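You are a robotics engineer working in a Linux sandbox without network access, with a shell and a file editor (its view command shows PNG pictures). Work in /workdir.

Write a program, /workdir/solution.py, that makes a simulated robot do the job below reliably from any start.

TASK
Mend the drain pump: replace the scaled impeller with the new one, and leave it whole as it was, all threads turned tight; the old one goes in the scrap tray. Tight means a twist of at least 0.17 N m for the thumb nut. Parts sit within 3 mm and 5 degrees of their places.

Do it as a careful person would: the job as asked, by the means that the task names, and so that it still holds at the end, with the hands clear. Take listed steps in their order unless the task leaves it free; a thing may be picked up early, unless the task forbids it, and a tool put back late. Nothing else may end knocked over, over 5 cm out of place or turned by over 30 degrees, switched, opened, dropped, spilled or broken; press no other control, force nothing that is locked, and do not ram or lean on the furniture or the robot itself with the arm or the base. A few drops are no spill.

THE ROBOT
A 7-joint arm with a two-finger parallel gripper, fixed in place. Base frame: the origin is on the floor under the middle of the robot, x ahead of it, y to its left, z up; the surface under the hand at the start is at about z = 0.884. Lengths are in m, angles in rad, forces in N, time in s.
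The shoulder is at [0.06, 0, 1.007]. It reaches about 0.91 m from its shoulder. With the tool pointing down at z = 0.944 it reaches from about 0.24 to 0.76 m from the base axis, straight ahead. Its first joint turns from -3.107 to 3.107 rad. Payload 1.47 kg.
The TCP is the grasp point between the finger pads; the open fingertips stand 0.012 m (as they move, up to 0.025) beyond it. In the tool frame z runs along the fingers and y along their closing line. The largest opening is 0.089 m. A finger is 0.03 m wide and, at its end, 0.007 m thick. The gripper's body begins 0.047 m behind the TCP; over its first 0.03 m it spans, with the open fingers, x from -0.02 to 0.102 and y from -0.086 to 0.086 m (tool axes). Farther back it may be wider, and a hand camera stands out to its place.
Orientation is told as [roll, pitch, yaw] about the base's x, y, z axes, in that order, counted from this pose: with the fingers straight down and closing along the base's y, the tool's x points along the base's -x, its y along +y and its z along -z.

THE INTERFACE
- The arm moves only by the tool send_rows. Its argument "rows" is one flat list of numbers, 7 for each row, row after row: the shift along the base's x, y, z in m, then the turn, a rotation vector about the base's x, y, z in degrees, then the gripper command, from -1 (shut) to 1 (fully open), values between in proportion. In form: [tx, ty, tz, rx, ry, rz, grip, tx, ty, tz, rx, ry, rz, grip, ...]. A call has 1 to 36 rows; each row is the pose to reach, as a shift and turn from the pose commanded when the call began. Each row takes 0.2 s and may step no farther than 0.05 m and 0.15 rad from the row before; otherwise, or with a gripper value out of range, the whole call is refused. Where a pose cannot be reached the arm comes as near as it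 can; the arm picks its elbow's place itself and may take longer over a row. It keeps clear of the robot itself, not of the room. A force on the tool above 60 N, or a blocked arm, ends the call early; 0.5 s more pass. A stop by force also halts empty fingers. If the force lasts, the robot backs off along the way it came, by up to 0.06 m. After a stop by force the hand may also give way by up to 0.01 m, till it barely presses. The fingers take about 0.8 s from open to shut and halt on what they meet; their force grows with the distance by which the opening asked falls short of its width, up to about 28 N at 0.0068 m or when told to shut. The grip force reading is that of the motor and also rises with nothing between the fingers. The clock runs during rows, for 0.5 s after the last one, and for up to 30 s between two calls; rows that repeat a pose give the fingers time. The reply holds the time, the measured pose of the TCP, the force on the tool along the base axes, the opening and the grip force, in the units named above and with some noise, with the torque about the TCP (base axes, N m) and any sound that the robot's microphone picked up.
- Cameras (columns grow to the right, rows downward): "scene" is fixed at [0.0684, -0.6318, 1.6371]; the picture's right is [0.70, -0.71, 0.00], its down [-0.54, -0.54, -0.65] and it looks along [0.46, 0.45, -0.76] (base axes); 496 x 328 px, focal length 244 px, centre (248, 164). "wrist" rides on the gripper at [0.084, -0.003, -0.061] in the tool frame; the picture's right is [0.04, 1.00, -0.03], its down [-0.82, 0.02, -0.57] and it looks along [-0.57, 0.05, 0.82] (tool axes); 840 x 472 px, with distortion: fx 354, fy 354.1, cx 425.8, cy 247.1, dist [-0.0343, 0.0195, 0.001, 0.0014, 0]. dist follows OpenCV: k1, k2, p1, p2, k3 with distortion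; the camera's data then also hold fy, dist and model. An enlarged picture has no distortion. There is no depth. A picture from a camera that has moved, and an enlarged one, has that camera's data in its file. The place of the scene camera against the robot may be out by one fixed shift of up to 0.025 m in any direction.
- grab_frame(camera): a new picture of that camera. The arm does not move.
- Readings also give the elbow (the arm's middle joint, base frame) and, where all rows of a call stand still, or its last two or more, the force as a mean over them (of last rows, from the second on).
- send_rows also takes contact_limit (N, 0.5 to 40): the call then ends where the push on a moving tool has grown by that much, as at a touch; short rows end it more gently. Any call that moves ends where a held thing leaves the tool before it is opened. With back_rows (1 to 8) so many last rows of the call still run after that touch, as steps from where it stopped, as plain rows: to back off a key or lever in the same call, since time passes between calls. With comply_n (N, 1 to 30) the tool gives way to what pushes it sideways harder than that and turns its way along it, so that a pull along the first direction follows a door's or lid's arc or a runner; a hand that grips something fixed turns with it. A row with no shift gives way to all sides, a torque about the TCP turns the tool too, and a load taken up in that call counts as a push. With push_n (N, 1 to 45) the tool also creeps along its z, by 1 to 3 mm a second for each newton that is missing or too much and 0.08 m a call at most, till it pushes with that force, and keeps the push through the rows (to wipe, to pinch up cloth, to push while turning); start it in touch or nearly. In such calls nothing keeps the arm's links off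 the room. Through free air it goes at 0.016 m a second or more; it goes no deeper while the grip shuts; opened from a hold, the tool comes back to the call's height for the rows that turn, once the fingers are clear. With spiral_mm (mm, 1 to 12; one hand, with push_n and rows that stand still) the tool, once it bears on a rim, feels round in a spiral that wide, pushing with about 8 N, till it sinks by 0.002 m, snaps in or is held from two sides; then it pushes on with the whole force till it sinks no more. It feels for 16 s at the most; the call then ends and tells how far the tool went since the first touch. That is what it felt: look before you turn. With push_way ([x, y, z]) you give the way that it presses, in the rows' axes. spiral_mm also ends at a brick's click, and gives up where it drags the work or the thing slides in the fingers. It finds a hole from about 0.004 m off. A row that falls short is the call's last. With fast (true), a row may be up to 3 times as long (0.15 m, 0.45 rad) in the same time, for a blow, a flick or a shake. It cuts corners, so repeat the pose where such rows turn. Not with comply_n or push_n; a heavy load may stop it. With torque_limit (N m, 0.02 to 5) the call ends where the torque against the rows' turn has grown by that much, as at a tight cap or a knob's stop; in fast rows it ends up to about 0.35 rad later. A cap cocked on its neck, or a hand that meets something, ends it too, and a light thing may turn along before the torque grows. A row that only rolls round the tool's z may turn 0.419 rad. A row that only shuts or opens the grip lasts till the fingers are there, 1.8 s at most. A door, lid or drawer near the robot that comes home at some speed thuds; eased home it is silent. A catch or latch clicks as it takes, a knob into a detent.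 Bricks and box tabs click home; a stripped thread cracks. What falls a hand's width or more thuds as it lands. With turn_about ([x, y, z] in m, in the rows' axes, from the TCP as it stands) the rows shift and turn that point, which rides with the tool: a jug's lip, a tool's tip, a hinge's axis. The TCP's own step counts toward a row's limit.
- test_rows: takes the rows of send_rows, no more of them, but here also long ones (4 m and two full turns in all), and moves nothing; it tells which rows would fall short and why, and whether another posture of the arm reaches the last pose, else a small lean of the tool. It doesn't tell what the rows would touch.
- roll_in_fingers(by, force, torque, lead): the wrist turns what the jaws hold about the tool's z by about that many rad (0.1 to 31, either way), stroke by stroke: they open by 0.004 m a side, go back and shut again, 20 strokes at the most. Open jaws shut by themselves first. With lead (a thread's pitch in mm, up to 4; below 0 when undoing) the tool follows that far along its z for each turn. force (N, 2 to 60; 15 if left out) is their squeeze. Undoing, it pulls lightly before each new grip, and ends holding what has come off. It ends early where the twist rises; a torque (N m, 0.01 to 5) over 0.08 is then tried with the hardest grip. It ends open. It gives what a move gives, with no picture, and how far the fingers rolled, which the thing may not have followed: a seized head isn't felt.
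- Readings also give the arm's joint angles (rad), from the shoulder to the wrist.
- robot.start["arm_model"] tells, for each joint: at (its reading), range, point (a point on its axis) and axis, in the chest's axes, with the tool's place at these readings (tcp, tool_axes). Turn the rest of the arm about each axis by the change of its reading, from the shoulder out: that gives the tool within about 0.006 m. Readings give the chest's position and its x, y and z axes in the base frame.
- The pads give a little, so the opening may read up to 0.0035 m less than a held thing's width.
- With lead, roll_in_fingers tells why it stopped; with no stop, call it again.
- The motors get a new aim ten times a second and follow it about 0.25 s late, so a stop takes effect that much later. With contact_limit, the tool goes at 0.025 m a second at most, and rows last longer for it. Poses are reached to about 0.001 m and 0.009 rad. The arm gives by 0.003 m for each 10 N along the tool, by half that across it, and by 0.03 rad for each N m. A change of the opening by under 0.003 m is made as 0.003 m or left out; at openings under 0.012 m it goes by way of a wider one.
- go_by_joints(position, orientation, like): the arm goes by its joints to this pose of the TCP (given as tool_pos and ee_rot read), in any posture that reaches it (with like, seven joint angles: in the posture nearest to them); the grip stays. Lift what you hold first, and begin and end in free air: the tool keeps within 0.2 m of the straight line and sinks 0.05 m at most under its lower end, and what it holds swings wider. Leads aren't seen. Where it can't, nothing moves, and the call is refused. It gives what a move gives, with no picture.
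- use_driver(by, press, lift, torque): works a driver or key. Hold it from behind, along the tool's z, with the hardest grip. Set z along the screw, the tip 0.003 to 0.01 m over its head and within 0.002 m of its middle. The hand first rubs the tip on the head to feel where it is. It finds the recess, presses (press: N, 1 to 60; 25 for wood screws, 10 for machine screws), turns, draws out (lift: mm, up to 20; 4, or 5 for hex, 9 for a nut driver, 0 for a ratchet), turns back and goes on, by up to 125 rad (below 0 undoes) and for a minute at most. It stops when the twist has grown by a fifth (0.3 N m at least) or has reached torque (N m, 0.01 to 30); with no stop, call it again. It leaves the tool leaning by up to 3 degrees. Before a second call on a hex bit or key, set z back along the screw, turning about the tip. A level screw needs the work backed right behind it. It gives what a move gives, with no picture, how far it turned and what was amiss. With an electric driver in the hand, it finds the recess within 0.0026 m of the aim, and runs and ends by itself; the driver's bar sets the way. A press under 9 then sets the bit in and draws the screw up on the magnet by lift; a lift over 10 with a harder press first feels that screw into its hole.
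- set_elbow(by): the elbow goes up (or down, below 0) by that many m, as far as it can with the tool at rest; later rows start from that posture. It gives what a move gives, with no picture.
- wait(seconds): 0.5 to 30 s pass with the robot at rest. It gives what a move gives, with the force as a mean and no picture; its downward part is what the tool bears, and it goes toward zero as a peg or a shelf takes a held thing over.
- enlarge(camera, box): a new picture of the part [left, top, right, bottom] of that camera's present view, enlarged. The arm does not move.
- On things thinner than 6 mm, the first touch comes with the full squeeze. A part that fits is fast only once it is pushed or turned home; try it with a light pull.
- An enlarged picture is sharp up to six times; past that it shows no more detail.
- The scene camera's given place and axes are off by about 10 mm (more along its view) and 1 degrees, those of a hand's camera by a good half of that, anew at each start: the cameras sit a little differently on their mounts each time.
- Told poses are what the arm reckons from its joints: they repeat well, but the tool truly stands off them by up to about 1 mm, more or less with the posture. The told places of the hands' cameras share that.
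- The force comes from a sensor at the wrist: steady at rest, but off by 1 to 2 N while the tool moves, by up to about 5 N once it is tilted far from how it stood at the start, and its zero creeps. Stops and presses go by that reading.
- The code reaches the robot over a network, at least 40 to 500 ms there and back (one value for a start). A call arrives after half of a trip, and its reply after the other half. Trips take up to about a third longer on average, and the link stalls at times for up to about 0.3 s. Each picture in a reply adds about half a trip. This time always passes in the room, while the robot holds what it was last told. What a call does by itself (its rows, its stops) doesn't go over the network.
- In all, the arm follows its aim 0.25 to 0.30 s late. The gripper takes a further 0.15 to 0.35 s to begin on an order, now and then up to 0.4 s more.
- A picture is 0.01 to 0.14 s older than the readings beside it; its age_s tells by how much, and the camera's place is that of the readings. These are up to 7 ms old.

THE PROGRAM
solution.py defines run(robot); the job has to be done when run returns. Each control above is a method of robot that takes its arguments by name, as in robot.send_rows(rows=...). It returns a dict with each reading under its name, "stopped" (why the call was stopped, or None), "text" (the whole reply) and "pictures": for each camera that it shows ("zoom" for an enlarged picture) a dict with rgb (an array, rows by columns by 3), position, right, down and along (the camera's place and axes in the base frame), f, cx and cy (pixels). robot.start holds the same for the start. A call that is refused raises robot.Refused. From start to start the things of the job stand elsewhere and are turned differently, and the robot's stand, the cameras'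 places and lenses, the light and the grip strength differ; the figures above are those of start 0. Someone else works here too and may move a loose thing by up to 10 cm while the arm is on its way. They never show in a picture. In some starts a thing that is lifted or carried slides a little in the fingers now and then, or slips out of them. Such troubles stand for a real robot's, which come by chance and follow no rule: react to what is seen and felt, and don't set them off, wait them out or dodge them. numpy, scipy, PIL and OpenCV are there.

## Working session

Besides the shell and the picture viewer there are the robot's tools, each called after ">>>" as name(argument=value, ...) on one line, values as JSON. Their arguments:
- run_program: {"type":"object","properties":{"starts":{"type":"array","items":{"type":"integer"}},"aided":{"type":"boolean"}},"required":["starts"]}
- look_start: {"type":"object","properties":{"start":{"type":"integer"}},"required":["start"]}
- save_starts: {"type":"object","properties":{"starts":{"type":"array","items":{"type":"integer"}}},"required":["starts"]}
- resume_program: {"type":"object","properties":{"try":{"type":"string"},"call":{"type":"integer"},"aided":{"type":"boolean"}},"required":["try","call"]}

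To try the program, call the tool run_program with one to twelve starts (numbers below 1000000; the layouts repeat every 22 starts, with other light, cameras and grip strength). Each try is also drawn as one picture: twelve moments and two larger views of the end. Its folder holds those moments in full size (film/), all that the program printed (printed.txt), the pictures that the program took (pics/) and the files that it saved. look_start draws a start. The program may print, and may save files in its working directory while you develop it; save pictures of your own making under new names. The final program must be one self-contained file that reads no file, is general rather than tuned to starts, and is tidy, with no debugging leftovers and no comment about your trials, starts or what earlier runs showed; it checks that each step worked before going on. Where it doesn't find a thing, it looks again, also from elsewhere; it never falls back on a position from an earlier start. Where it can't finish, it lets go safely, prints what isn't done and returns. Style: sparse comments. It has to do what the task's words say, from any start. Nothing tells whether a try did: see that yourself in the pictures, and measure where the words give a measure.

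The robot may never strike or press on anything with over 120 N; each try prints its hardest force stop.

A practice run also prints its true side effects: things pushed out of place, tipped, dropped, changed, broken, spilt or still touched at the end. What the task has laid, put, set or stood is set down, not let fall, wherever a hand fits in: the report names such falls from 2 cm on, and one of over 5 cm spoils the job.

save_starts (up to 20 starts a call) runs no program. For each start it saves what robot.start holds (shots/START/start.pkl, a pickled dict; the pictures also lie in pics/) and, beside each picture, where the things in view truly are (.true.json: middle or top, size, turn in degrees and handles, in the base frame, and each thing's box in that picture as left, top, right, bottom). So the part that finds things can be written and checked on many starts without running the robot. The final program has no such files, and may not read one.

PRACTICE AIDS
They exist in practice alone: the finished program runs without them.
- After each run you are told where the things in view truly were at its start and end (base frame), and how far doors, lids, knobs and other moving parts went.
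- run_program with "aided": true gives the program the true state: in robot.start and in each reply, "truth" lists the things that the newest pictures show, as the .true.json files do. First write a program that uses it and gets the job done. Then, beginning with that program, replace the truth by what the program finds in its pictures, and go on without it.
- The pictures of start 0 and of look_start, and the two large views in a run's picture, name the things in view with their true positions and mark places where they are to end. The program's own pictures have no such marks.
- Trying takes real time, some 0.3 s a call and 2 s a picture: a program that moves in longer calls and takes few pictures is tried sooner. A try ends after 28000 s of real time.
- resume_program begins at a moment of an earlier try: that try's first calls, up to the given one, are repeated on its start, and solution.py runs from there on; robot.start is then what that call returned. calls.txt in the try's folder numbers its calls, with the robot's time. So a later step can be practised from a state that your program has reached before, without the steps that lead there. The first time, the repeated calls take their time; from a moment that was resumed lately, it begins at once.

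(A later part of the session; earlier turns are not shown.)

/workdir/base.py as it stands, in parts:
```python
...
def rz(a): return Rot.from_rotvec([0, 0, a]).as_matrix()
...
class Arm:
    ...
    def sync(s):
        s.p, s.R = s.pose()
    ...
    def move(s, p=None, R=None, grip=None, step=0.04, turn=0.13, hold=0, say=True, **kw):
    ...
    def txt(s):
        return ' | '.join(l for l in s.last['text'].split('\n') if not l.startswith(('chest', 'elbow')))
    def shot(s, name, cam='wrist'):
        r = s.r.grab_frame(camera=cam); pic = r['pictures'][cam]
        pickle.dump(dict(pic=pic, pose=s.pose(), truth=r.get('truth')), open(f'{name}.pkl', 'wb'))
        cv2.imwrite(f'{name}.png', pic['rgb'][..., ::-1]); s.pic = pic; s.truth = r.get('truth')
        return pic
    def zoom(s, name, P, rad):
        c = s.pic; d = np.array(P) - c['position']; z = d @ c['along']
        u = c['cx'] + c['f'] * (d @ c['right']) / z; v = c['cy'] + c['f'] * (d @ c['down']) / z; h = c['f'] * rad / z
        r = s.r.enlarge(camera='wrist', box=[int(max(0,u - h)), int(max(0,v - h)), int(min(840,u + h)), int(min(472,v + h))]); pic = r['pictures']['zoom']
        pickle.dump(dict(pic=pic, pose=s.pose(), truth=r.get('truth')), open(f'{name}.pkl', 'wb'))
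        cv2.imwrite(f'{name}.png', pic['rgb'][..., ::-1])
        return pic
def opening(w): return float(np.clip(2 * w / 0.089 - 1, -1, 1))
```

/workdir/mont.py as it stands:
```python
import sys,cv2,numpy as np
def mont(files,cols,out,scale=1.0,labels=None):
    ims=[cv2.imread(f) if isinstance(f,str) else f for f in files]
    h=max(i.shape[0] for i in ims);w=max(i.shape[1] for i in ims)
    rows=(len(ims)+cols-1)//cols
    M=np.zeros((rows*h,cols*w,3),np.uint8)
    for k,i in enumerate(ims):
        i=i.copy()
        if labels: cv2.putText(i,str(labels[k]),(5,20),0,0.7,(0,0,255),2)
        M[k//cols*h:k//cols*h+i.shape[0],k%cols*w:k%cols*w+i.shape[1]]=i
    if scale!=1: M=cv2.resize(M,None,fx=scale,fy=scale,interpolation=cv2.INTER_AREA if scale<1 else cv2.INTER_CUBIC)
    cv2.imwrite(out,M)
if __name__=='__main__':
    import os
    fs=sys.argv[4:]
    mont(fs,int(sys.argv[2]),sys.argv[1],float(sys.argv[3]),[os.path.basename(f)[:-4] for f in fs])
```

```bash
cd /workdir && R=runs/004_start0; grep TOUCH $R/printed.txt | cut -c1-260; tail -n 14 $R/printed.txt | cut -c1-420 | head -10; python3 -c "
from mont import *
R='runs/004_start0/'
rot=lambda f:cv2.rotate(cv2.imread(R+f+'.png'),cv2.ROTATE_180)
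mont([rot(k) for k in ('zi0','zi1','n1','r3','f00','f89')],2,'view/a.png')
"
```

```text
TOUCH 0.089 t: 17.1 | tool_pos: [0.4686, -0.288, 0.9046] | ee_rot: [0.0, 0.004, 0.384] | wrist_force: [0.0, 0.2, -0.1] | mean force: [-0.1, 0.19, 0.05] | ft_torque: [-0.02, 0.02, 0.0] | opening: 0.0887 | grip_force: 0.0 | joint angles: [-1.719, 0.426, 1.222, 2
TOUCH 0.06 t: 25.5 | tool_pos: [0.4672, -0.2874, 0.9132] | ee_rot: [0.0, 0.004, 0.384] | wrist_force: [-0.1, 0.0, -0.1] | mean force: [-0.18, 0.08, 0.05] | ft_torque: [0.01, -0.01, 0.0] | opening: 0.06 | grip_force: 0.0 | joint angles: [-1.73, 0.394, 1.229, 1.
TOUCH 0.045 t: 33.5 | tool_pos: [0.4686, -0.2871, 0.916] | ee_rot: [0.0, 0.004, 0.384] | wrist_force: [0.1, 0.0, 0.1] | mean force: [0.13, 0.16, 0.2] | ft_torque: [-0.01, 0.04, 0.0] | opening: 0.0449 | grip_force: 0.1 | joint angles: [-1.719, 0.386, 1.218, 1.9
TOUCH 0.035 t: 41.4 | tool_pos: [0.4678, -0.2879, 0.9168] | ee_rot: [0.0, 0.004, 0.384] | wrist_force: [-0.1, 0.1, 0.1] | mean force: [0.02, 0.17, 0.13] | ft_torque: [-0.02, 0.01, 0.0] | opening: 0.0348 | grip_force: 0.2 | joint angles: [-1.716, 0.377, 1.21, 1
TOUCH 0.025 t: 49.0 | tool_pos: [0.4689, -0.2884, 0.9174] | ee_rot: [0.0, 0.004, 0.384] | wrist_force: [0.1, 0.1, -0.1] | mean force: [0.05, 0.03, -0.12] | ft_torque: [-0.01, 0.0, 0.01] | opening: 0.0248 | grip_force: 0.0 | joint angles: [-1.703, 0.372, 1.197,
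TOUCH 0.013 t: 56.7 | tool_pos: [0.4677, -0.2874, 0.9175] | ee_rot: [0.0, 0.006, 0.384] | wrist_force: [0.2, 0.2, -0.2] | mean force: [0.06, 0.14, -0.09] | ft_torque: [-0.03, 0.05, 0.0] | opening: 0.0128 | grip_force: 0.0 | joint angles: [-1.703, 0.36, 1.192, 
TOUCH 0.0 t: 64.6 | tool_pos: [0.4682, -0.288, 0.9168] | ee_rot: [0.0, 0.006, 0.384] | wrist_force: [0.2, 0.1, 0.0] | mean force: [0.13, 0.18, 0.04] | ft_torque: [-0.01, 0.05, 0.0] | opening: 0.0 | grip_force: 22.7 | joint angles: [-1.691, 0.356, 1.178, 1.993,
>> [ 0.431 -0.376  1.052] {} 
 t: 68.3 | tool_pos: [0.4307, -0.3762, 1.0517] | ee_rot: [0.0, 0.004, 0.384] | wrist_force: [0.0, 0.2, -0.3] | ft_torque: [-0.03, 0.01, 0.01] | opening: 0.036 | grip_force: 0.2 | joint angles: [-1.766, 0.361, 1.185, 1.578, -0.34, 1.433, 2.203] | joints allow a turn about the tool's z of: [0.873, -5.76]
>> [ 0.431 -0.376  1.015] {'contact_limit': 6} 
 t: 70.9 | tool_pos: [0.4314, -0.3768, 1.0207] | ee_rot: [-0.008, 0.005, 0.384] | wrist_force: [0.3, 0.7, 1.0] | ft_torque: [-0.01, 0.03, 0.0] | opening: 0.036 | grip_force: 0.2 | joint angles: [-1.773, 0.353, 1.161, 1.67, -0.342, 1.335, 2.204] | joints allow a turn about the tool's z of: [0.873, -5.76] | stopped in row 8: the force on the tool changed by as much as was asked; the commanded pose now lies on the row's
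>> [ 0.4314 -0.3768  1.0207] {} 
 t: 73.2 | tool_pos: [0.4306, -0.3764, 1.0214] | ee_rot: [0.002, 0.002, 0.382] | wrist_force: [-1.2, -1.3, 2.2] | mean force: [-0.67, -0.78, 1.8] | ft_torque: [0.02, 0.04, 0.02] | opening: 0.0236 | grip_force: 17.8 | joint angles: [-1.77, 0.36, 1.159, 1.662, -0.337, 1.347, 2.201] | joints allow a turn about the tool's z of: [0.873, -5.76]
t: 99.5 | tool_pos: [0.4304, -0.3767, 1.0221] | ee_rot: [0.0, -0.002, -2.76] | wrist_force: [0.2, 0.0, -0.5] | mean force: [0.19, 0.08, -0.51] | ft_torque: [-0.01, 0.03, -0.01] | opening: 0.036 | grip_force: 0.2 | joint angles: [-1.887, 0.541, 1.403, 1.644, -0.541, 1.424, -0.803] | fingers rolled: -6.283 | strokes: 3 dict_keys(['stopped', 'text', 't', 'tool_pos', 'ee_rot', 'wrist_force', 'mean force', 'ft_torque', 'o
[{'name': 'thumb nut', 'centre': [0.455, -0.436, 0.99], 'size': [0.025, 0.025, 0.027], 'yaw': 60.0, 'tilt': 0, 'foot_top_z': [0.977, 1.003]}, {'name': 'thumb nut', 'centre': [0.431, -0.376, 0.99], 'size': [0.025, 0.025, 0.027], 'yaw': -135.0, 'tilt': 0, 'foot_top_z': [0.977, 1.003]}, {'name': 'thumb nut', 'centre': [0.392, -0.427, 0.989], 'size': [0.025, 0.025, 0.027], 'yaw': -128.0, 'tilt': 0, 'foot_top_z': [0.976, 
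t: 136.1 | tool_pos: [0.4309, -0.3765, 1.0232] | ee_rot: [-0.005, -0.01, -2.761] | wrist_force: [0.3, 0.1, -0.5] | mean force: [0.21, 0.06, -0.55] | ft_torque: [-0.01, 0.04, 0.01] | opening: 0.0352 | grip_force: 0.0 | joint angles: [-1.649, 0.3, 0.998, 1.651, -0.264, 1.344, -0.988] | fingers rolled: -6.283 | strokes: 4 dict_keys(['stopped', 'text', 't', 'tool_pos', 'ee_rot', 'wrist_force', 'mean force', 'ft_torque', 
[{'name': 'thumb nut', 'centre': [0.455, -0.435, 0.99], 'size': [0.025, 0.025, 0.027], 'yaw': 60.0, 'tilt': 0, 'foot_top_z': [0.977, 1.003]}, {'name': 'thumb nut', 'centre': [0.431, -0.376, 0.991], 'size': [0.025, 0.025, 0.027], 'yaw': -135.0, 'tilt': 0, 'foot_top_z': [0.977, 1.004]}, {'name': 'thumb nut', 'centre': [0.392, -0.426, 0.989], 'size': [0.025, 0.025, 0.027], 'yaw': -128.0, 'tilt': 0, 'foot_top_z': [0.976,
```

View /workdir/view/a.png

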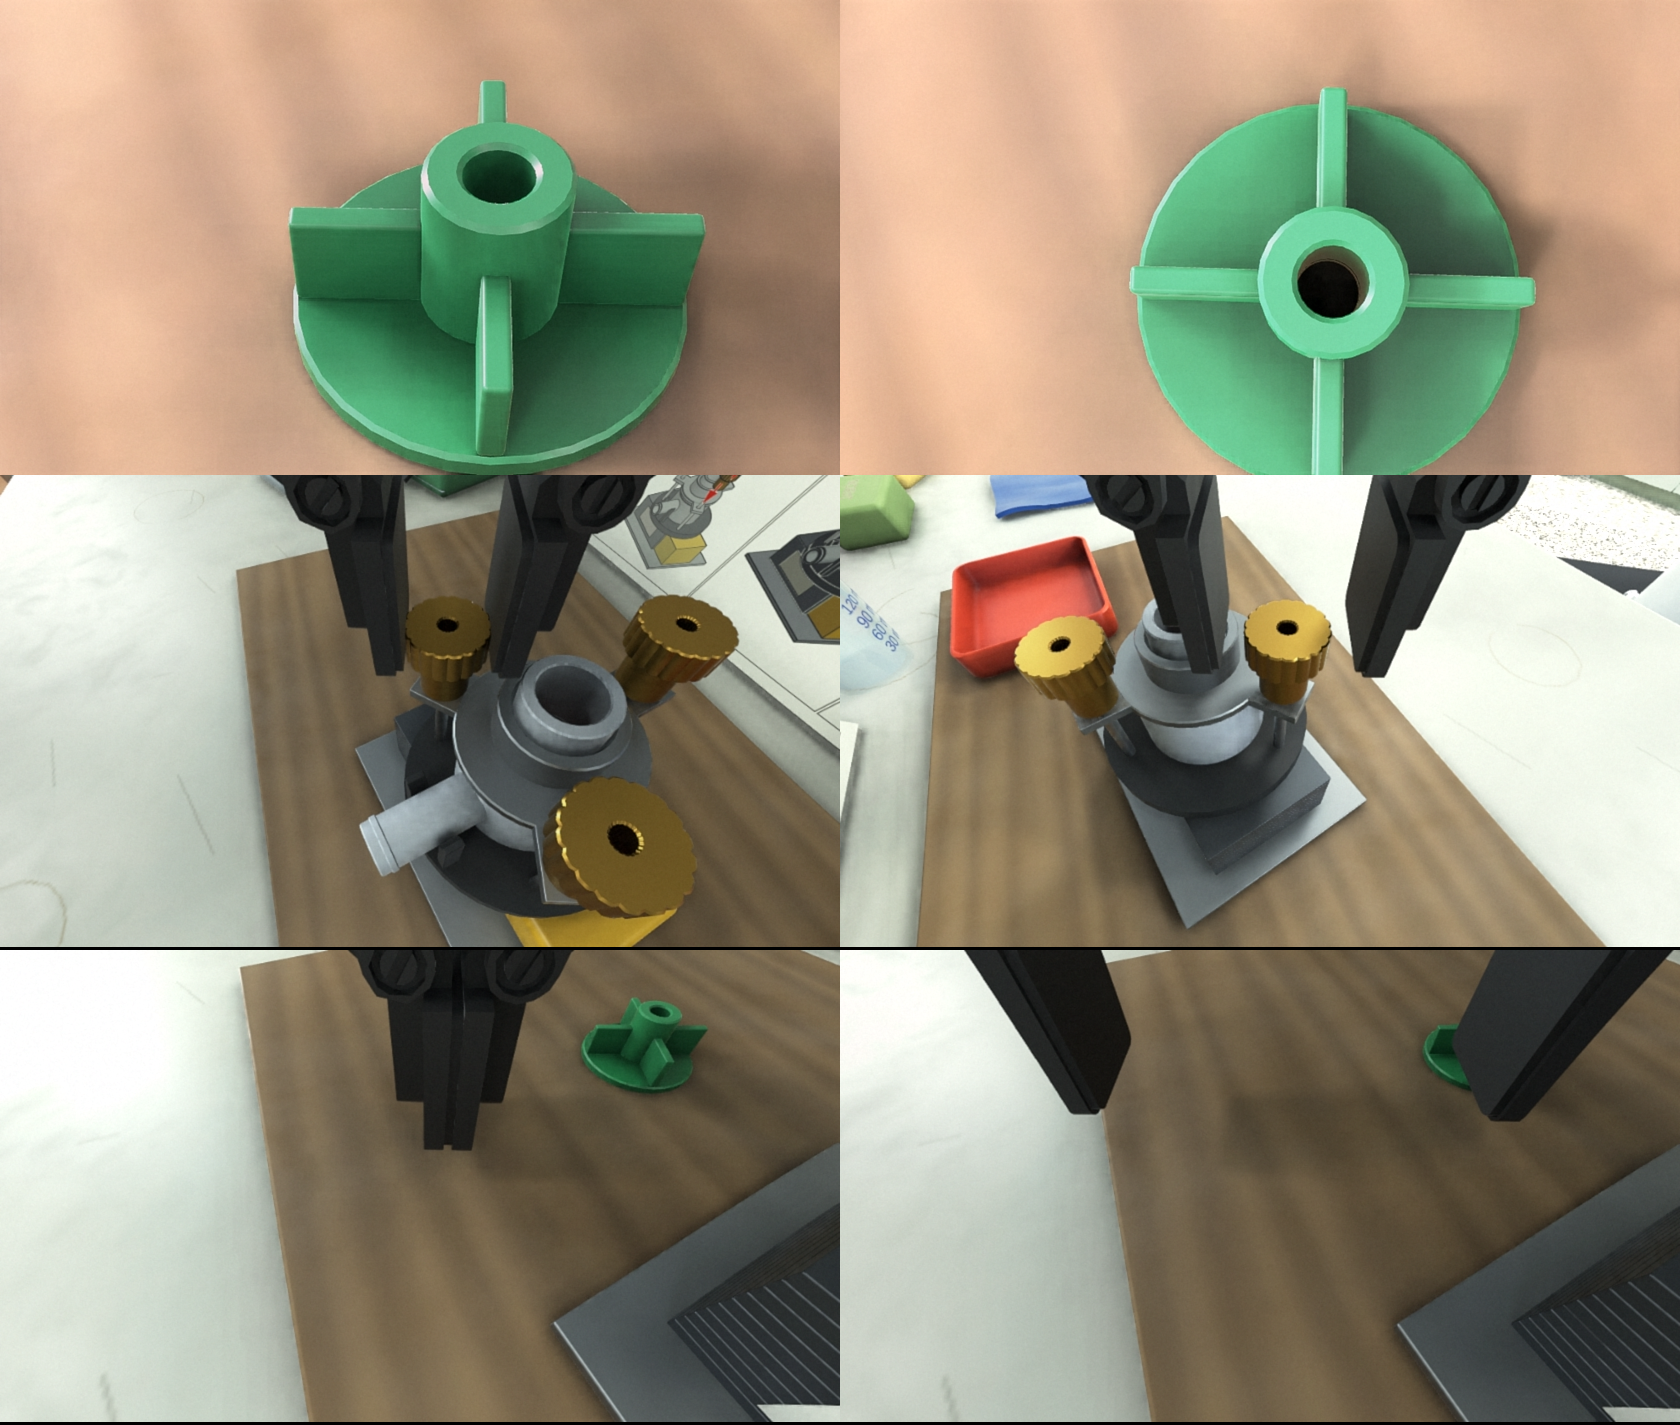

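```bash
cd /workdir && cat base.py > solution.py; cat >> solution.py <<'E'
def run(robot):
    a = Arm(robot, opening(0.035))
    a.last = robot.roll_in_fingers(by=-31, force=25, lead=-0.8); print(a.txt(), a.last.keys())
    a.shot('r0'); print([t for t in a.truth if t['name'] in('thumb nut','pump motor')])
    a.sync(); a.grip = -1 if a.last['opening']<0.027 else opening(0.035)
    a.move(a.p+[0,0,0.03], step=0.005)
    a.shot('r1'); a.zoom('z1', a.p-[0,0,0.04], 0.03)
    p0=a.p.copy()
    for d in (0.0002,0.0004,0.0006,0.0008,0.001,0.0015,0.002,0.0018,0.0016,0.0014,0.0012,0.001,0.0005,0):
        a.move(p0+[d,0,0],say=False); print(d, np.array(a.last['tool_pos'])-p0, a.last['ee_rot'],a.last['t'], a.last['joint angles'])
    for k in range(3):
        a.last=robot.wait(seconds=1); print(np.array(a.last['tool_pos'])-p0, a.last['mean force'], a.last['ft_torque'])
    for k in (1,1,-1,-1):
        a.move(R=rz(-k*1.5)@a.R,turn=0.4,say=False);print(np.array(a.last['tool_pos'])-p0, a.last['ee_rot'],a.last['t'], a.last['joint angles'], a.last['wrist_force'], a.last['ft_torque'])
E
```

```text
(no output)
```

>>> resume_program(try="004_start0", call=57, aided=true)

```text
start 0: the program ran to its end; ended at 308 s after 26 calls; force stops 0; side effects: none; picture: runs/005_start0/film.png
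truly, at the start (base frame, m): new impeller middle [0.531, -0.337, 0.902], turned 22.0 degrees; pump housing middle [0.411, -0.401, 0.967], turned -128.0 degrees; clamp plate middle [0.432, -0.417, 0.981], turned -128.0 degrees; thumb nut middle [0.455, -0.435, 0.99], turned 60.0 degrees; thumb nut middle [0.431, -0.376, 0.989], turned -128.0 degrees; thumb nut middle [0.391, -0.427, 0.989], turned -128.0 degrees; pump scrap top [0.355, -0.587, 0.897], turned 45.0 degrees
truly, at the end (base frame, m): new impeller middle [0.532, -0.337, 0.902], turned 22.0 degrees; pump housing middle [0.447, -0.403, 0.967], turned -63.0 degrees; clamp plate middle [0.47, -0.391, 0.981], turned -63.0 degrees; shaft cap middle [0.463, -0.395, 0.968], turned -63.0 degrees; thumb nut middle [0.496, -0.378, 0.99], turned 125.0 degrees; thumb nut middle [0.432, -0.375, 0.993], turned -154.0 degrees; thumb nut middle [0.461, -0.431, 0.989], turned -63.0 degrees; scaled impeller middle [0.463, -0.395, 0.951], turned -63.0 degrees; pump scrap top [0.355, -0.587, 0.897], turned 45.0 degrees; pump motor middle [0.463, -0.395, 0.939], turned -63.0 degrees; pump parts board middle [0.445, -0.419, 0.888], turned -135.0 degrees; scrap tray middle [0.355, -0.587, 0.905], turned 45.0 degrees; pump leaflet middle [0.69, -0.551, 1.017], turned -134.0 degrees; dosing cup middle [0.435, -0.679, 0.917], turned -135.0 degrees; lantern battery lid middle [0.774, -0.241, 0.934], turned to -0.0 degrees (shut 0.0, open 85.0); battery tray middle [0.696, -0.12, 0.892], turned -116.0 degrees
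truly, parts that move: lantern battery lid turns from 0 (shut) to 85 (open) degrees: -0 at the start, -0 to -0 on the way, -0 at the end; lantern switch turns from 0 (shut) to 60 (open) degrees: -0 at the start, -0 to -0 on the way, -0 at the end
04, 0.01] | opening: 0.0352 | grip_force: 0.1 | joint angles: [-0.572, 0.194, -0.239, 1.543, 0.028, 1.433, -0.091] | joints allow a turn about the tool's z of: [3.142, -2.967]
0.0002 [-0.0001  0.0002  0.0001] [0.016, -0.024, 2.421] 285.9 [-0.572, 0.195, -0.239, 1.541, 0.03, 1.435, -0.091]
0.0004 [-0.0001  0.0002  0.0001] [0.016, -0.024, 2.421] 286.8 [-0.572, 0.195, -0.239, 1.541, 0.03, 1.435, -0.091]
0.0006 [ 0.0005 -0.0004  0.0002] [0.016, -0.024, 2.421] 287.6 [-0.572, 0.199, -0.239, 1.536, 0.03, 1.436, -0.093]
0.0008 [0.0014 0.0004 0.0001] [0.016, -0.024, 2.421] 288.5 [-0.571, 0.199, -0.237, 1.536, 0.03, 1.436, -0.089]
0.001 [0.0013 0.0002 0.0001] [0.016, -0.024, 2.421] 289.3 [-0.571, 0.199, -0.237, 1.536, 0.03, 1.436, -0.089]
0.0015 [0.0013 0.0002 0.0001] [0.016, -0.024, 2.421] 290.2 [-0.571, 0.199, -0.237, 1.536, 0.03, 1.436, -0.089]
0.002 [0.0027 0.0004 0.    ] [0.016, -0.024, 2.421] 291.1 [-0.571, 0.202, -0.237, 1.531, 0.03, 1.436, -0.089]
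0.0018 [0.0026 0.0003 0.0001] [0.016, -0.024, 2.421] 291.9 [-0.571, 0.202, -0.237, 1.532, 0.03, 1.436, -0.089]
0.0016 [0.0011 0.0003 0.0003] [0.016, -0.024, 2.421] 292.8 [-0.571, 0.199, -0.239, 1.536, 0.03, 1.436, -0.091]
0.0014 [0.0013 0.0004 0.0002] [0.016, -0.024, 2.421] 293.7 [-0.571, 0.199, -0.237, 1.536, 0.03, 1.436, -0.089]
0.0012 [0.0013 0.0004 0.0002] [0.016, -0.024, 2.421] 294.5 [-0.571, 0.199, -0.237, 1.536, 0.03, 1.436, -0.089]
0.001 [0.0013 0.0004 0.0002] [0.016, -0.024, 2.421] 295.4 [-0.571, 0.199, -0.237, 1.536, 0.03, 1.436, -0.089]
0.0005 [0.0013 0.0004 0.0002] [0.016, -0.024, 2.421] 296.3 [-0.571, 0.199, -0.237, 1.536, 0.03, 1.436, -0.089]
0 [-0.0003 -0.0001  0.0002] [0.016, -0.024, 2.421] 297.1 [-0.572, 0.194, -0.239, 1.541, 0.03, 1.435, -0.091]
[-0.0001  0.      0.0001] [0.25, -0.12, -0.3] [0.03, 0.05, 0.02]
[-0.0002  0.      0.0001] [0.24, -0.12, -0.3] [0.04, 0.05, 0.01]
[-0.0002  0.      0.0001] [0.25, -0.13, -0.3] [0.03, 0.03, 0.01]
[-0.0002  0.0002  0.0003] [0.014, -0.023, 0.918] 303.5 [-0.475, 0.195, -0.368, 1.55, 0.091, 1.428, 1.374] [0.1, 0.0, -0.1] [-0.01, 0.02, 0.01]
[-0.0005 -0.0005  0.0006] [0.014, -0.024, -0.583] 304.9 [-0.358, 0.168, -0.489, 1.6, 0.099, 1.374, 2.866] [-0.1, -0.2, -0.1] [0.02, 0.0, 0.0]
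[ 0.0002  0.0001 -0.0001] [0.016, -0.023, 0.927] 306.4 [-0.463, 0.199, -0.38, 1.546, 0.094, 1.429, 1.363] [-0.3, -0.1, -0.3] [0.01, -0.01, 0.0]
[0.0004 0.0001 0.0008] [0.015, -0.022, 2.424] 307.8 [-0.548, 0.197, -0.267, 1.539, 0.035, 1.435, -0.098] [0.1, 0.0, -0.4] [-0.01, 0.02, 0.01]
```

```bash
cd /workdir; R=$(ls -d runs/* | tail -1); echo $R; cut -c1-700 $R/printed.txt
```

```text
runs/005_start0
t: 282.3 | tool_pos: [0.4317, -0.3746, 1.028] | ee_rot: [0.016, -0.024, 2.421] | wrist_force: [0.1, -0.2, -0.1] | mean force: [0.06, -0.16, -0.18] | ft_torque: [0.02, 0.02, 0.01] | opening: 0.0352 | grip_force: 0.0 | joint angles: [-0.571, 0.194, -0.236, 1.628, 0.028, 1.349, -0.091] | fingers rolled: -12.619 | strokes: 7 dict_keys(['stopped', 'text', 't', 'tool_pos', 'ee_rot', 'wrist_force', 'mean force', 'ft_torque', 'opening', 'grip_force', 'joint angles', 'elbow', 'chest position', 'chest axes', 'fingers rolled', 'strokes', 'truth', 'pictures'])
[{'name': 'thumb nut', 'centre': [0.496, -0.378, 0.99], 'size': [0.025, 0.025, 0.027], 'yaw': 125.0, 'tilt': 0, 'foot_top_z': [0.977, 1.003]}, {'name': 'thumb nut', 'centre': [0.432, -0.375, 0.993], 'size': [0.025, 0.025, 0.027], 'yaw': -154.0, 'tilt': 0, 'foot_top_z': [0.98, 1.006]}, {'name': 'thumb nut', 'centre': [0.461, -0.431, 0.989], 'size': [0.025, 0.025, 0.027], 'yaw': -63.0, 'tilt': 0, 'foot_top_z': [0.976, 1.002]}, {'name': 'pump motor', 'centre': [0.463, -0.395, 0.939], 'size': [0.133, 0.102, 0.094], 'yaw': -63.0, 'tilt': 0, 'foot_top_z': [0.893, 0.986]}]
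>> [ 0.4317 -0.3746  1.058 ] {} 
 t: 284.6 | tool_pos: [0.4316, -0.3743, 1.058] | ee_rot: [0.016, -0.024, 2.421] | wrist_force: [0.3, 0.0, -0.1] | ft_torque: [-0.01, 0.04, 0.01] | opening: 0.0352 | grip_force: 0.1 | joint angles: [-0.572, 0.194, -0.239, 1.543, 0.028, 1.433, -0.091] | joints allow a turn about the tool's z of: [3.142, -2.967]
0.0002 [-0.0001  0.0002  0.0001] [0.016, -0.024, 2.421] 285.9 [-0.572, 0.195, -0.239, 1.541, 0.03, 1.435, -0.091]
0.0004 [-0.0001  0.0002  0.0001] [0.016, -0.024, 2.421] 286.8 [-0.572, 0.195, -0.239, 1.541, 0.03, 1.435, -0.091]
0.0006 [ 0.0005 -0.0004  0.0002] [0.016, -0.024, 2.421] 287.6 [-0.572, 0.199, -0.239, 1.536, 0.03, 1.436, -0.093]
0.0008 [0.0014 0.0004 0.0001] [0.016, -0.024, 2.421] 288.5 [-0.571, 0.199, -0.237, 1.536, 0.03, 1.436, -0.089]
0.001 [0.0013 0.0002 0.0001] [0.016, -0.024, 2.421] 289.3 [-0.571, 0.199, -0.237, 1.536, 0.03, 1.436, -0.089]
0.0015 [0.0013 0.0002 0.0001] [0.016, -0.024, 2.421] 290.2 [-0.571, 0.199, -0.237, 1.536, 0.03, 1.436, -0.089]
0.002 [0.0027 0.0004 0.    ] [0.016, -0.024, 2.421] 291.1 [-0.571, 0.202, -0.237, 1.531, 0.03, 1.436, -0.089]
0.0018 [0.0026 0.0003 0.0001] [0.016, -0.024, 2.421] 291.9 [-0.571, 0.202, -0.237, 1.532, 0.03, 1.436, -0.089]
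0.0016 [0.0011 0.0003 0.0003] [0.016, -0.024, 2.421] 292.8 [-0.571, 0.199, -0.239, 1.536, 0.03, 1.436, -0.091]
0.0014 [0.0013 0.0004 0.0002] [0.016, -0.024, 2.421] 293.7 [-0.571, 0.199, -0.237, 1.536, 0.03, 1.436, -0.089]
0.0012 [0.0013 0.0004 0.0002] [0.016, -0.024, 2.421] 294.5 [-0.571, 0.199, -0.237, 1.536, 0.03, 1.436, -0.089]
0.001 [0.0013 0.0004 0.0002] [0.016, -0.024, 2.421] 295.4 [-0.571, 0.199, -0.237, 1.536, 0.03, 1.436, -0.089]
0.0005 [0.0013 0.0004 0.0002] [0.016, -0.024, 2.421] 296.3 [-0.571, 0.199, -0.237, 1.536, 0.03, 1.436, -0.089]
0 [-0.0003 -0.0001  0.0002] [0.016, -0.024, 2.421] 297.1 [-0.572, 0.194, -0.239, 1.541, 0.03, 1.435, -0.091]
[-0.0001  0.      0.0001] [0.25, -0.12, -0.3] [0.03, 0.05, 0.02]
[-0.0002  0.      0.0001] [0.24, -0.12, -0.3] [0.04, 0.05, 0.01]
[-0.0002  0.      0.0001] [0.25, -0.13, -0.3] [0.03, 0.03, 0.01]
[-0.0002  0.0002  0.0003] [0.014, -0.023, 0.918] 303.5 [-0.475, 0.195, -0.368, 1.55, 0.091, 1.428, 1.374] [0.1, 0.0, -0.1] [-0.01, 0.02, 0.01]
[-0.0005 -0.0005  0.0006] [0.014, -0.024, -0.583] 304.9 [-0.358, 0.168, -0.489, 1.6, 0.099, 1.374, 2.866] [-0.1, -0.2, -0.1] [0.02, 0.0, 0.0]
[ 0.0002  0.0001 -0.0001] [0.016, -0.023, 0.927] 306.4 [-0.463, 0.199, -0.38, 1.546, 0.094, 1.429, 1.363] [-0.3, -0.1, -0.3] [0.01, -0.01, 0.0]
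[0.0004 0.0001 0.0008] [0.015, -0.022, 2.424] 307.8 [-0.548, 0.197, -0.267, 1.539, 0.035, 1.435, -0.098] [0.1, 0.0, -0.4] [-0.01, 0.02, 0.01]
```

View /workdir/runs/005_start0/film.png

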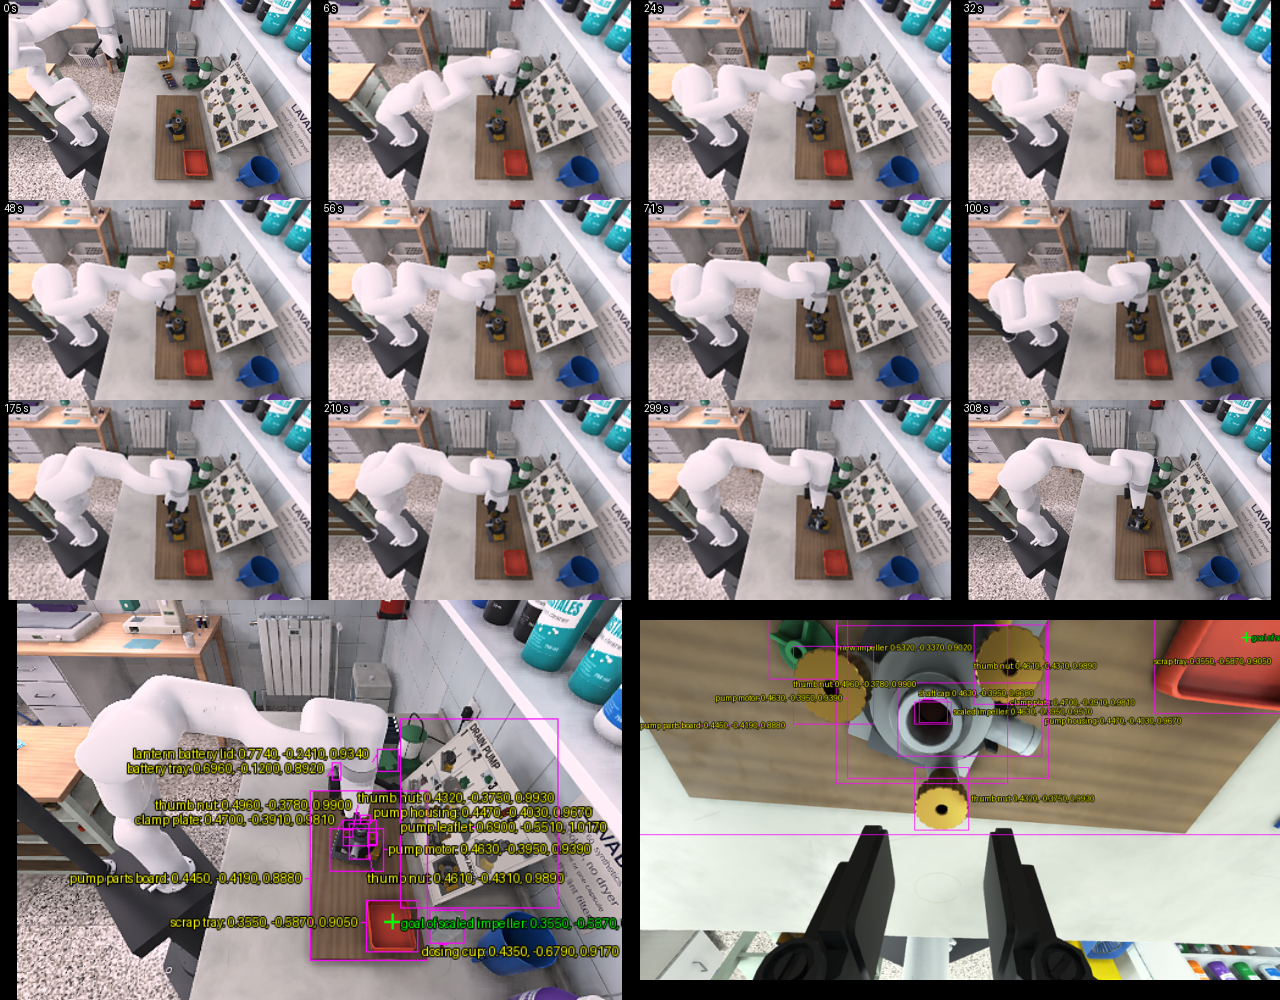

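```bash
cd /workdir; ls -la --time-style=full-iso runs/ runs/005_start0 runs/005_start0/film runs/004_start0 | cut -c30-; head -5 runs/005_start0/calls.txt; tail -32 runs/005_start0/calls.txt | head -12
```

```text
 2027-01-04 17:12:40.350365068 +0000 .
 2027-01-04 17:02:04.072879242 +0000 ..
 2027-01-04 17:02:32.772880291 +0000 003_start0
 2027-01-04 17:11:31.466297477 +0000 004_start0
 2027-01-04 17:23:05.095015914 +0000 005_start0



096 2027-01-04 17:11:31.466297477 +0000 .
096 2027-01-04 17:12:40.350365068 +0000 ..
127 1970-01-01 00:00:00.000000000 +0000 calls.txt
418 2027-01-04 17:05:30.419899187 +0000 f00.pkl
485 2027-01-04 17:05:30.428886784 +0000 f00.png
418 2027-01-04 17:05:16.365213665 +0000 f13.pkl
067 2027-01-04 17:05:16.372886271 +0000 f13.png
418 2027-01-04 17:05:02.743626217 +0000 f25.pkl
045 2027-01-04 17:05:02.752885773 +0000 f25.png
418 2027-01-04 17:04:48.342103335 +0000 f35.pkl
335 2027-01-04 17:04:48.352885247 +0000 f35.png
418 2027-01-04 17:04:34.045427357 +0000 f45.pkl
331 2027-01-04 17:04:34.052884724 +0000 f45.png
418 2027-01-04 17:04:19.341739104 +0000 f60.pkl
164 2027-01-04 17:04:19.348884186 +0000 f60.png
418 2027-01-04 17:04:03.966074330 +0000 f89.pkl
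005 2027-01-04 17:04:03.972883625 +0000 f89.png
096 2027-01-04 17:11:31.450297476 +0000 film
420 1970-01-01 00:00:00.000000000 +0000 film.png
410 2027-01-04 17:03:53.925680749 +0000 i0.pkl
481 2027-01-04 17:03:53.932883258 +0000 i0.png
415 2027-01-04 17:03:59.340524196 +0000 i1.pkl
530 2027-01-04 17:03:59.348883456 +0000 i1.png
477 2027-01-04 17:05:50.223626357 +0000 n0.pkl
226 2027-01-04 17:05:50.232887508 +0000 n0.png
477 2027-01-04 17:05:58.269019807 +0000 n1.pkl
101 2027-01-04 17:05:58.276887802 +0000 n1.png
096 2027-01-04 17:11:21.271031038 +0000 pics
945 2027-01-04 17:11:21.300708650 +0000 printed.txt
400 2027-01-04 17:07:05.575081716 +0000 r0.pkl
501 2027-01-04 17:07:05.580890262 +0000 r0.png
400 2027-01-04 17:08:31.840554694 +0000 r1.pkl
158 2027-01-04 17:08:31.844893415 +0000 r1.png
400 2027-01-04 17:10:03.025425749 +0000 r2.pkl
059 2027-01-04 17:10:03.032896748 +0000 r2.png
400 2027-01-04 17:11:21.289440897 +0000 r3.pkl
459 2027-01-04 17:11:21.300708650 +0000 r3.png
134 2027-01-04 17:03:47.933143406 +0000 solution.py
862 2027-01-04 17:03:55.389795841 +0000 zi0.pkl
562 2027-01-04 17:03:55.396883311 +0000 zi0.png
867 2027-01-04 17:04:00.237044813 +0000 zi1.pkl
671 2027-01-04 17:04:00.244883488 +0000 zi1.png



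096 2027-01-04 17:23:05.095015914 +0000 .
096 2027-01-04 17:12:40.350365068 +0000 ..
664 1970-01-01 00:00:00.000000000 +0000 calls.txt
096 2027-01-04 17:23:05.087015913 +0000 film
875 1970-01-01 00:00:00.000000000 +0000 film.png
096 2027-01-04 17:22:35.607567240 +0000 pics
796 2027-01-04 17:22:53.911197459 +0000 printed.txt
279 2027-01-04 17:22:31.576251870 +0000 r0.pkl
266 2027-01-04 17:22:31.595014689 +0000 r0.png
279 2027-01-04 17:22:34.620087698 +0000 r1.pkl
252 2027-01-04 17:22:34.631014800 +0000 r1.png
690 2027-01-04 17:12:40.355117707 +0000 solution.py
731 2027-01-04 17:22:35.623082639 +0000 z1.pkl
228 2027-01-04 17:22:35.635014837 +0000 z1.png



96 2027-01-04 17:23:05.087015913 +0000 .
96 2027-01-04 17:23:05.095015914 +0000 ..
00 1970-01-01 00:00:00.000000000 +0000 00_0s.png
91 1970-01-01 00:00:00.000000000 +0000 01_6s.png
76 1970-01-01 00:00:00.000000000 +0000 02_24s.png
64 1970-01-01 00:00:00.000000000 +0000 03_32s.png
18 1970-01-01 00:00:00.000000000 +0000 04_48s.png
92 1970-01-01 00:00:00.000000000 +0000 05_56s.png
75 1970-01-01 00:00:00.000000000 +0000 06_71s.png
69 1970-01-01 00:00:00.000000000 +0000 07_100s.png
49 1970-01-01 00:00:00.000000000 +0000 08_175s.png
67 1970-01-01 00:00:00.000000000 +0000 09_210s.png
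80 1970-01-01 00:00:00.000000000 +0000 10_299s.png
77 1970-01-01 00:00:00.000000000 +0000 11_308s.png
1 2.4 s send_rows
2 4.1 s send_rows
3 4.2 s grab_frame
4 4.4 s enlarge
5 6.1 s send_rows
52 136.1 s roll_in_fingers
53 136.2 s grab_frame
54 174.7 s roll_in_fingers
55 174.8 s grab_frame
56 209.6 s roll_in_fingers
57 209.7 s grab_frame
58 282.3 s roll_in_fingers
59 282.4 s grab_frame
60 284.6 s send_rows
61 284.7 s grab_frame
62 285.0 s enlarge
63 285.9 s send_rows
```

```bash
cd /workdir && grep -m1 "stopped in row" runs/004_start0/printed.txt | cut -c250-; cat > base.py <<'E'
import pickle, time
import numpy as np
import cv2
from scipy.spatial.transform import Rotation as Rot
np.set_printoptions(precision=4, suppress=True, linewidth=200)
R0 = np.diag([-1.0, 1.0, -1.0]); Z=np.array([0,0,1.0])
def rz(a): return Rot.from_rotvec([0, 0, a]).as_matrix()
def down(yaw, pitch=0.0): return rz(yaw) @ Rot.from_rotvec([0, pitch, 0]).as_matrix() @ R0
def wrap(a): return (a+np.pi)%(2*np.pi)-np.pi
def opening(w): return float(np.clip(2 * w / 0.089 - 1, -1, 1))
class Arm:
    def __init__(s, robot, grip=1.0):
        s.r = robot; s.last = robot.start; s.grip = grip; s.pitch=0; s.yaw=s.last['ee_rot'][2]; s.p,R=s.pose()
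        w=robot.start['pictures'].get('wrist') or robot.grab_frame(camera='wrist')['pictures']['wrist']; s.w=w
        s.mt=R.T@(w['position']-s.p); s.mR=R.T@np.array([w['right'],w['down'],w['along']]).T
    def pose(s):
        return np.array(s.last['tool_pos']), Rot.from_euler('xyz', s.last['ee_rot']).as_matrix() @ R0
    def yaw_for(s, q7, p=None):
        p = s.p if p is None else p
        return s.yaw + s.last['joint angles'][6]-q7 + np.arctan2(p[1],p[0])-np.arctan2(s.p[1],s.p[0])
    def path(s, legs, say=True, **kw):
        rows=[]; p0=s.p.copy(); Ra=down(s.yaw,s.pitch)
        for L in legs:
            p=np.array(L.get('p',s.p),float); yaw=L.get('yaw',s.yaw); pitch=L.get('pitch',s.pitch); s.grip=L.get('grip',s.grip)
            n=max(1,int(np.ceil(max(np.linalg.norm(p-s.p)/L.get('step',0.045),np.hypot(yaw-s.yaw,pitch-s.pitch)/L.get('turn',0.14)))))
            for k in list(range(1,n+1))+[n]*L.get('hold',0):
                u=k/n
                rows+=[*(s.p+(p-s.p)*u-p0),*Rot.from_matrix(down(s.yaw+(yaw-s.yaw)*u,s.pitch+(pitch-s.pitch)*u)@Ra.T).as_rotvec(degrees=True),s.grip]
            s.p,s.yaw,s.pitch=p,yaw,pitch
        s.last=s.r.send_rows(rows=[float(x) for x in rows],**kw)
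        if s.last['stopped'] or 'push_n' in kw or 'comply_n' in kw or 'out of reach' in s.last['text']:
            s.p=np.array(s.last['tool_pos']); s.yaw+=wrap(s.last['ee_rot'][2]-s.yaw)
        if say: print('>>', p, round(yaw,3), kw, s.txt())
        return s.last
    def move(s,p=None,say=True,**kw):
        L={k:kw.pop(k) for k in ('yaw','pitch','grip','step','turn','hold') if k in kw}
        if p is not None: L['p']=p
        return s.path([L],say,**kw)
    def txt(s):
        return ' | '.join(l for l in s.last['text'].split('\n') if not l.startswith(('chest', 'elbow','joints allow'))).replace('wrist_force','F').replace('ft_torque','T').replace('joint angles','q')
    def keep(s,name,r,cam):
        pic = r['pictures'][cam]; s.truth = r.get('truth')
        pickle.dump(dict(pic=pic, pose=s.pose(), truth=r.get('truth'), rep={k:v for k,v in r.items() if k!='pictures'}), open(f'{name}.pkl', 'wb'))
        cv2.imwrite(f'{name}.png', pic['rgb'][..., ::-1]); return pic
    def shot(s, name, cam='wrist'):
        return s.keep(name,s.r.grab_frame(camera=cam),cam)
    def zoom(s, name, P, rad):
        p,R=s.pose(); c=s.w; d=(R@s.mR).T@(np.array(P)-p-R@s.mt)
        u = c['cx'] + c['f'] * d[0]/d[2]; v = c['cy'] + c['f'] * d[1]/d[2]; h = c['f'] * rad / d[2]
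        return s.keep(name,s.r.enlarge(camera='wrist', box=[int(max(0,u - h)), int(max(0,v - h)), int(min(840,u + h)), int(min(472,v + h))]),'zoom')
    def tr(s,*names):
        print('TRUTH',[(t['name'],t['centre'],t['yaw'],t['tilt'],t['foot_top_z']) for t in s.truth or [] if t['name'] in names], time.strftime('%X'))
E
cat base.py > solution.py; cat >> solution.py <<'E'
def run(robot):
    a = Arm(robot)
    T = {t['name']: t for t in robot.start['truth']}
    nuts = [t for t in robot.start['truth'] if t['name']=='thumb nut']
    c = np.mean([t['centre'] for t in nuts],0); c[2]=top=T['pump housing']['foot_top_z'][1]
    P=c+Z*0.07
    a.move(P+Z*0.05, yaw=a.yaw_for(2.4,P), turn=0.3, fast=True)
    a.last=robot.set_elbow(by=0.3); print(a.txt())
    for k,q in enumerate((2.4,0.8,-0.8,-2.4)):
        a.move(P, yaw=a.yaw_for(q), turn=0.35, fast=True); a.zoom(f'c{k}', c, 0.05)
    a.tr('pump motor')
    n = np.array(nuts[1]['centre']); n[2]=top+0.0244+0.0015
    a.move(n+Z*0.02, yaw=a.yaw_for(2.7,n), turn=0.4, fast=True, grip=opening(0.031))
    a.move(n, step=0.005, contact_limit=6)
    y0=a.yaw; n=a.p.copy()
    a.move(grip=-1); a.move(hold=1)
    a.move(n-Z*0.002,hold=2)
    for k in range(3): a.move(yaw=a.yaw+0.06)
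    for k in range(12):
        a.move(yaw=y0+5.4,turn=0.41)
        if k>=2:
            a.move(n+Z*0.0015,hold=2)
            a.zoom(f's{k}',n-Z*0.03,0.03); a.tr('thumb nut','pump motor')
            if a.last['mean force'][2]>-0.9:
                a.move(n+Z*0.003,hold=2)
                if a.last['mean force'][2]>-0.9: break
            a.move(n)
        a.path([dict(grip=opening(0.031)),dict(p=n),dict(yaw=y0,turn=0.41),dict(grip=-1)])
    for k in range(4): a.move(a.p+Z*0.003,hold=2)
    a.zoom('up',n-Z*0.03,0.03); a.tr('thumb nut','pump motor')
E
```

```text
nts allow a turn about the tool's z of: [0.698, -5.934] | stopped in row 27: the force on the tool changed by as much as was asked; the commanded pose now lies on the row's line, as far along as the tool got
```

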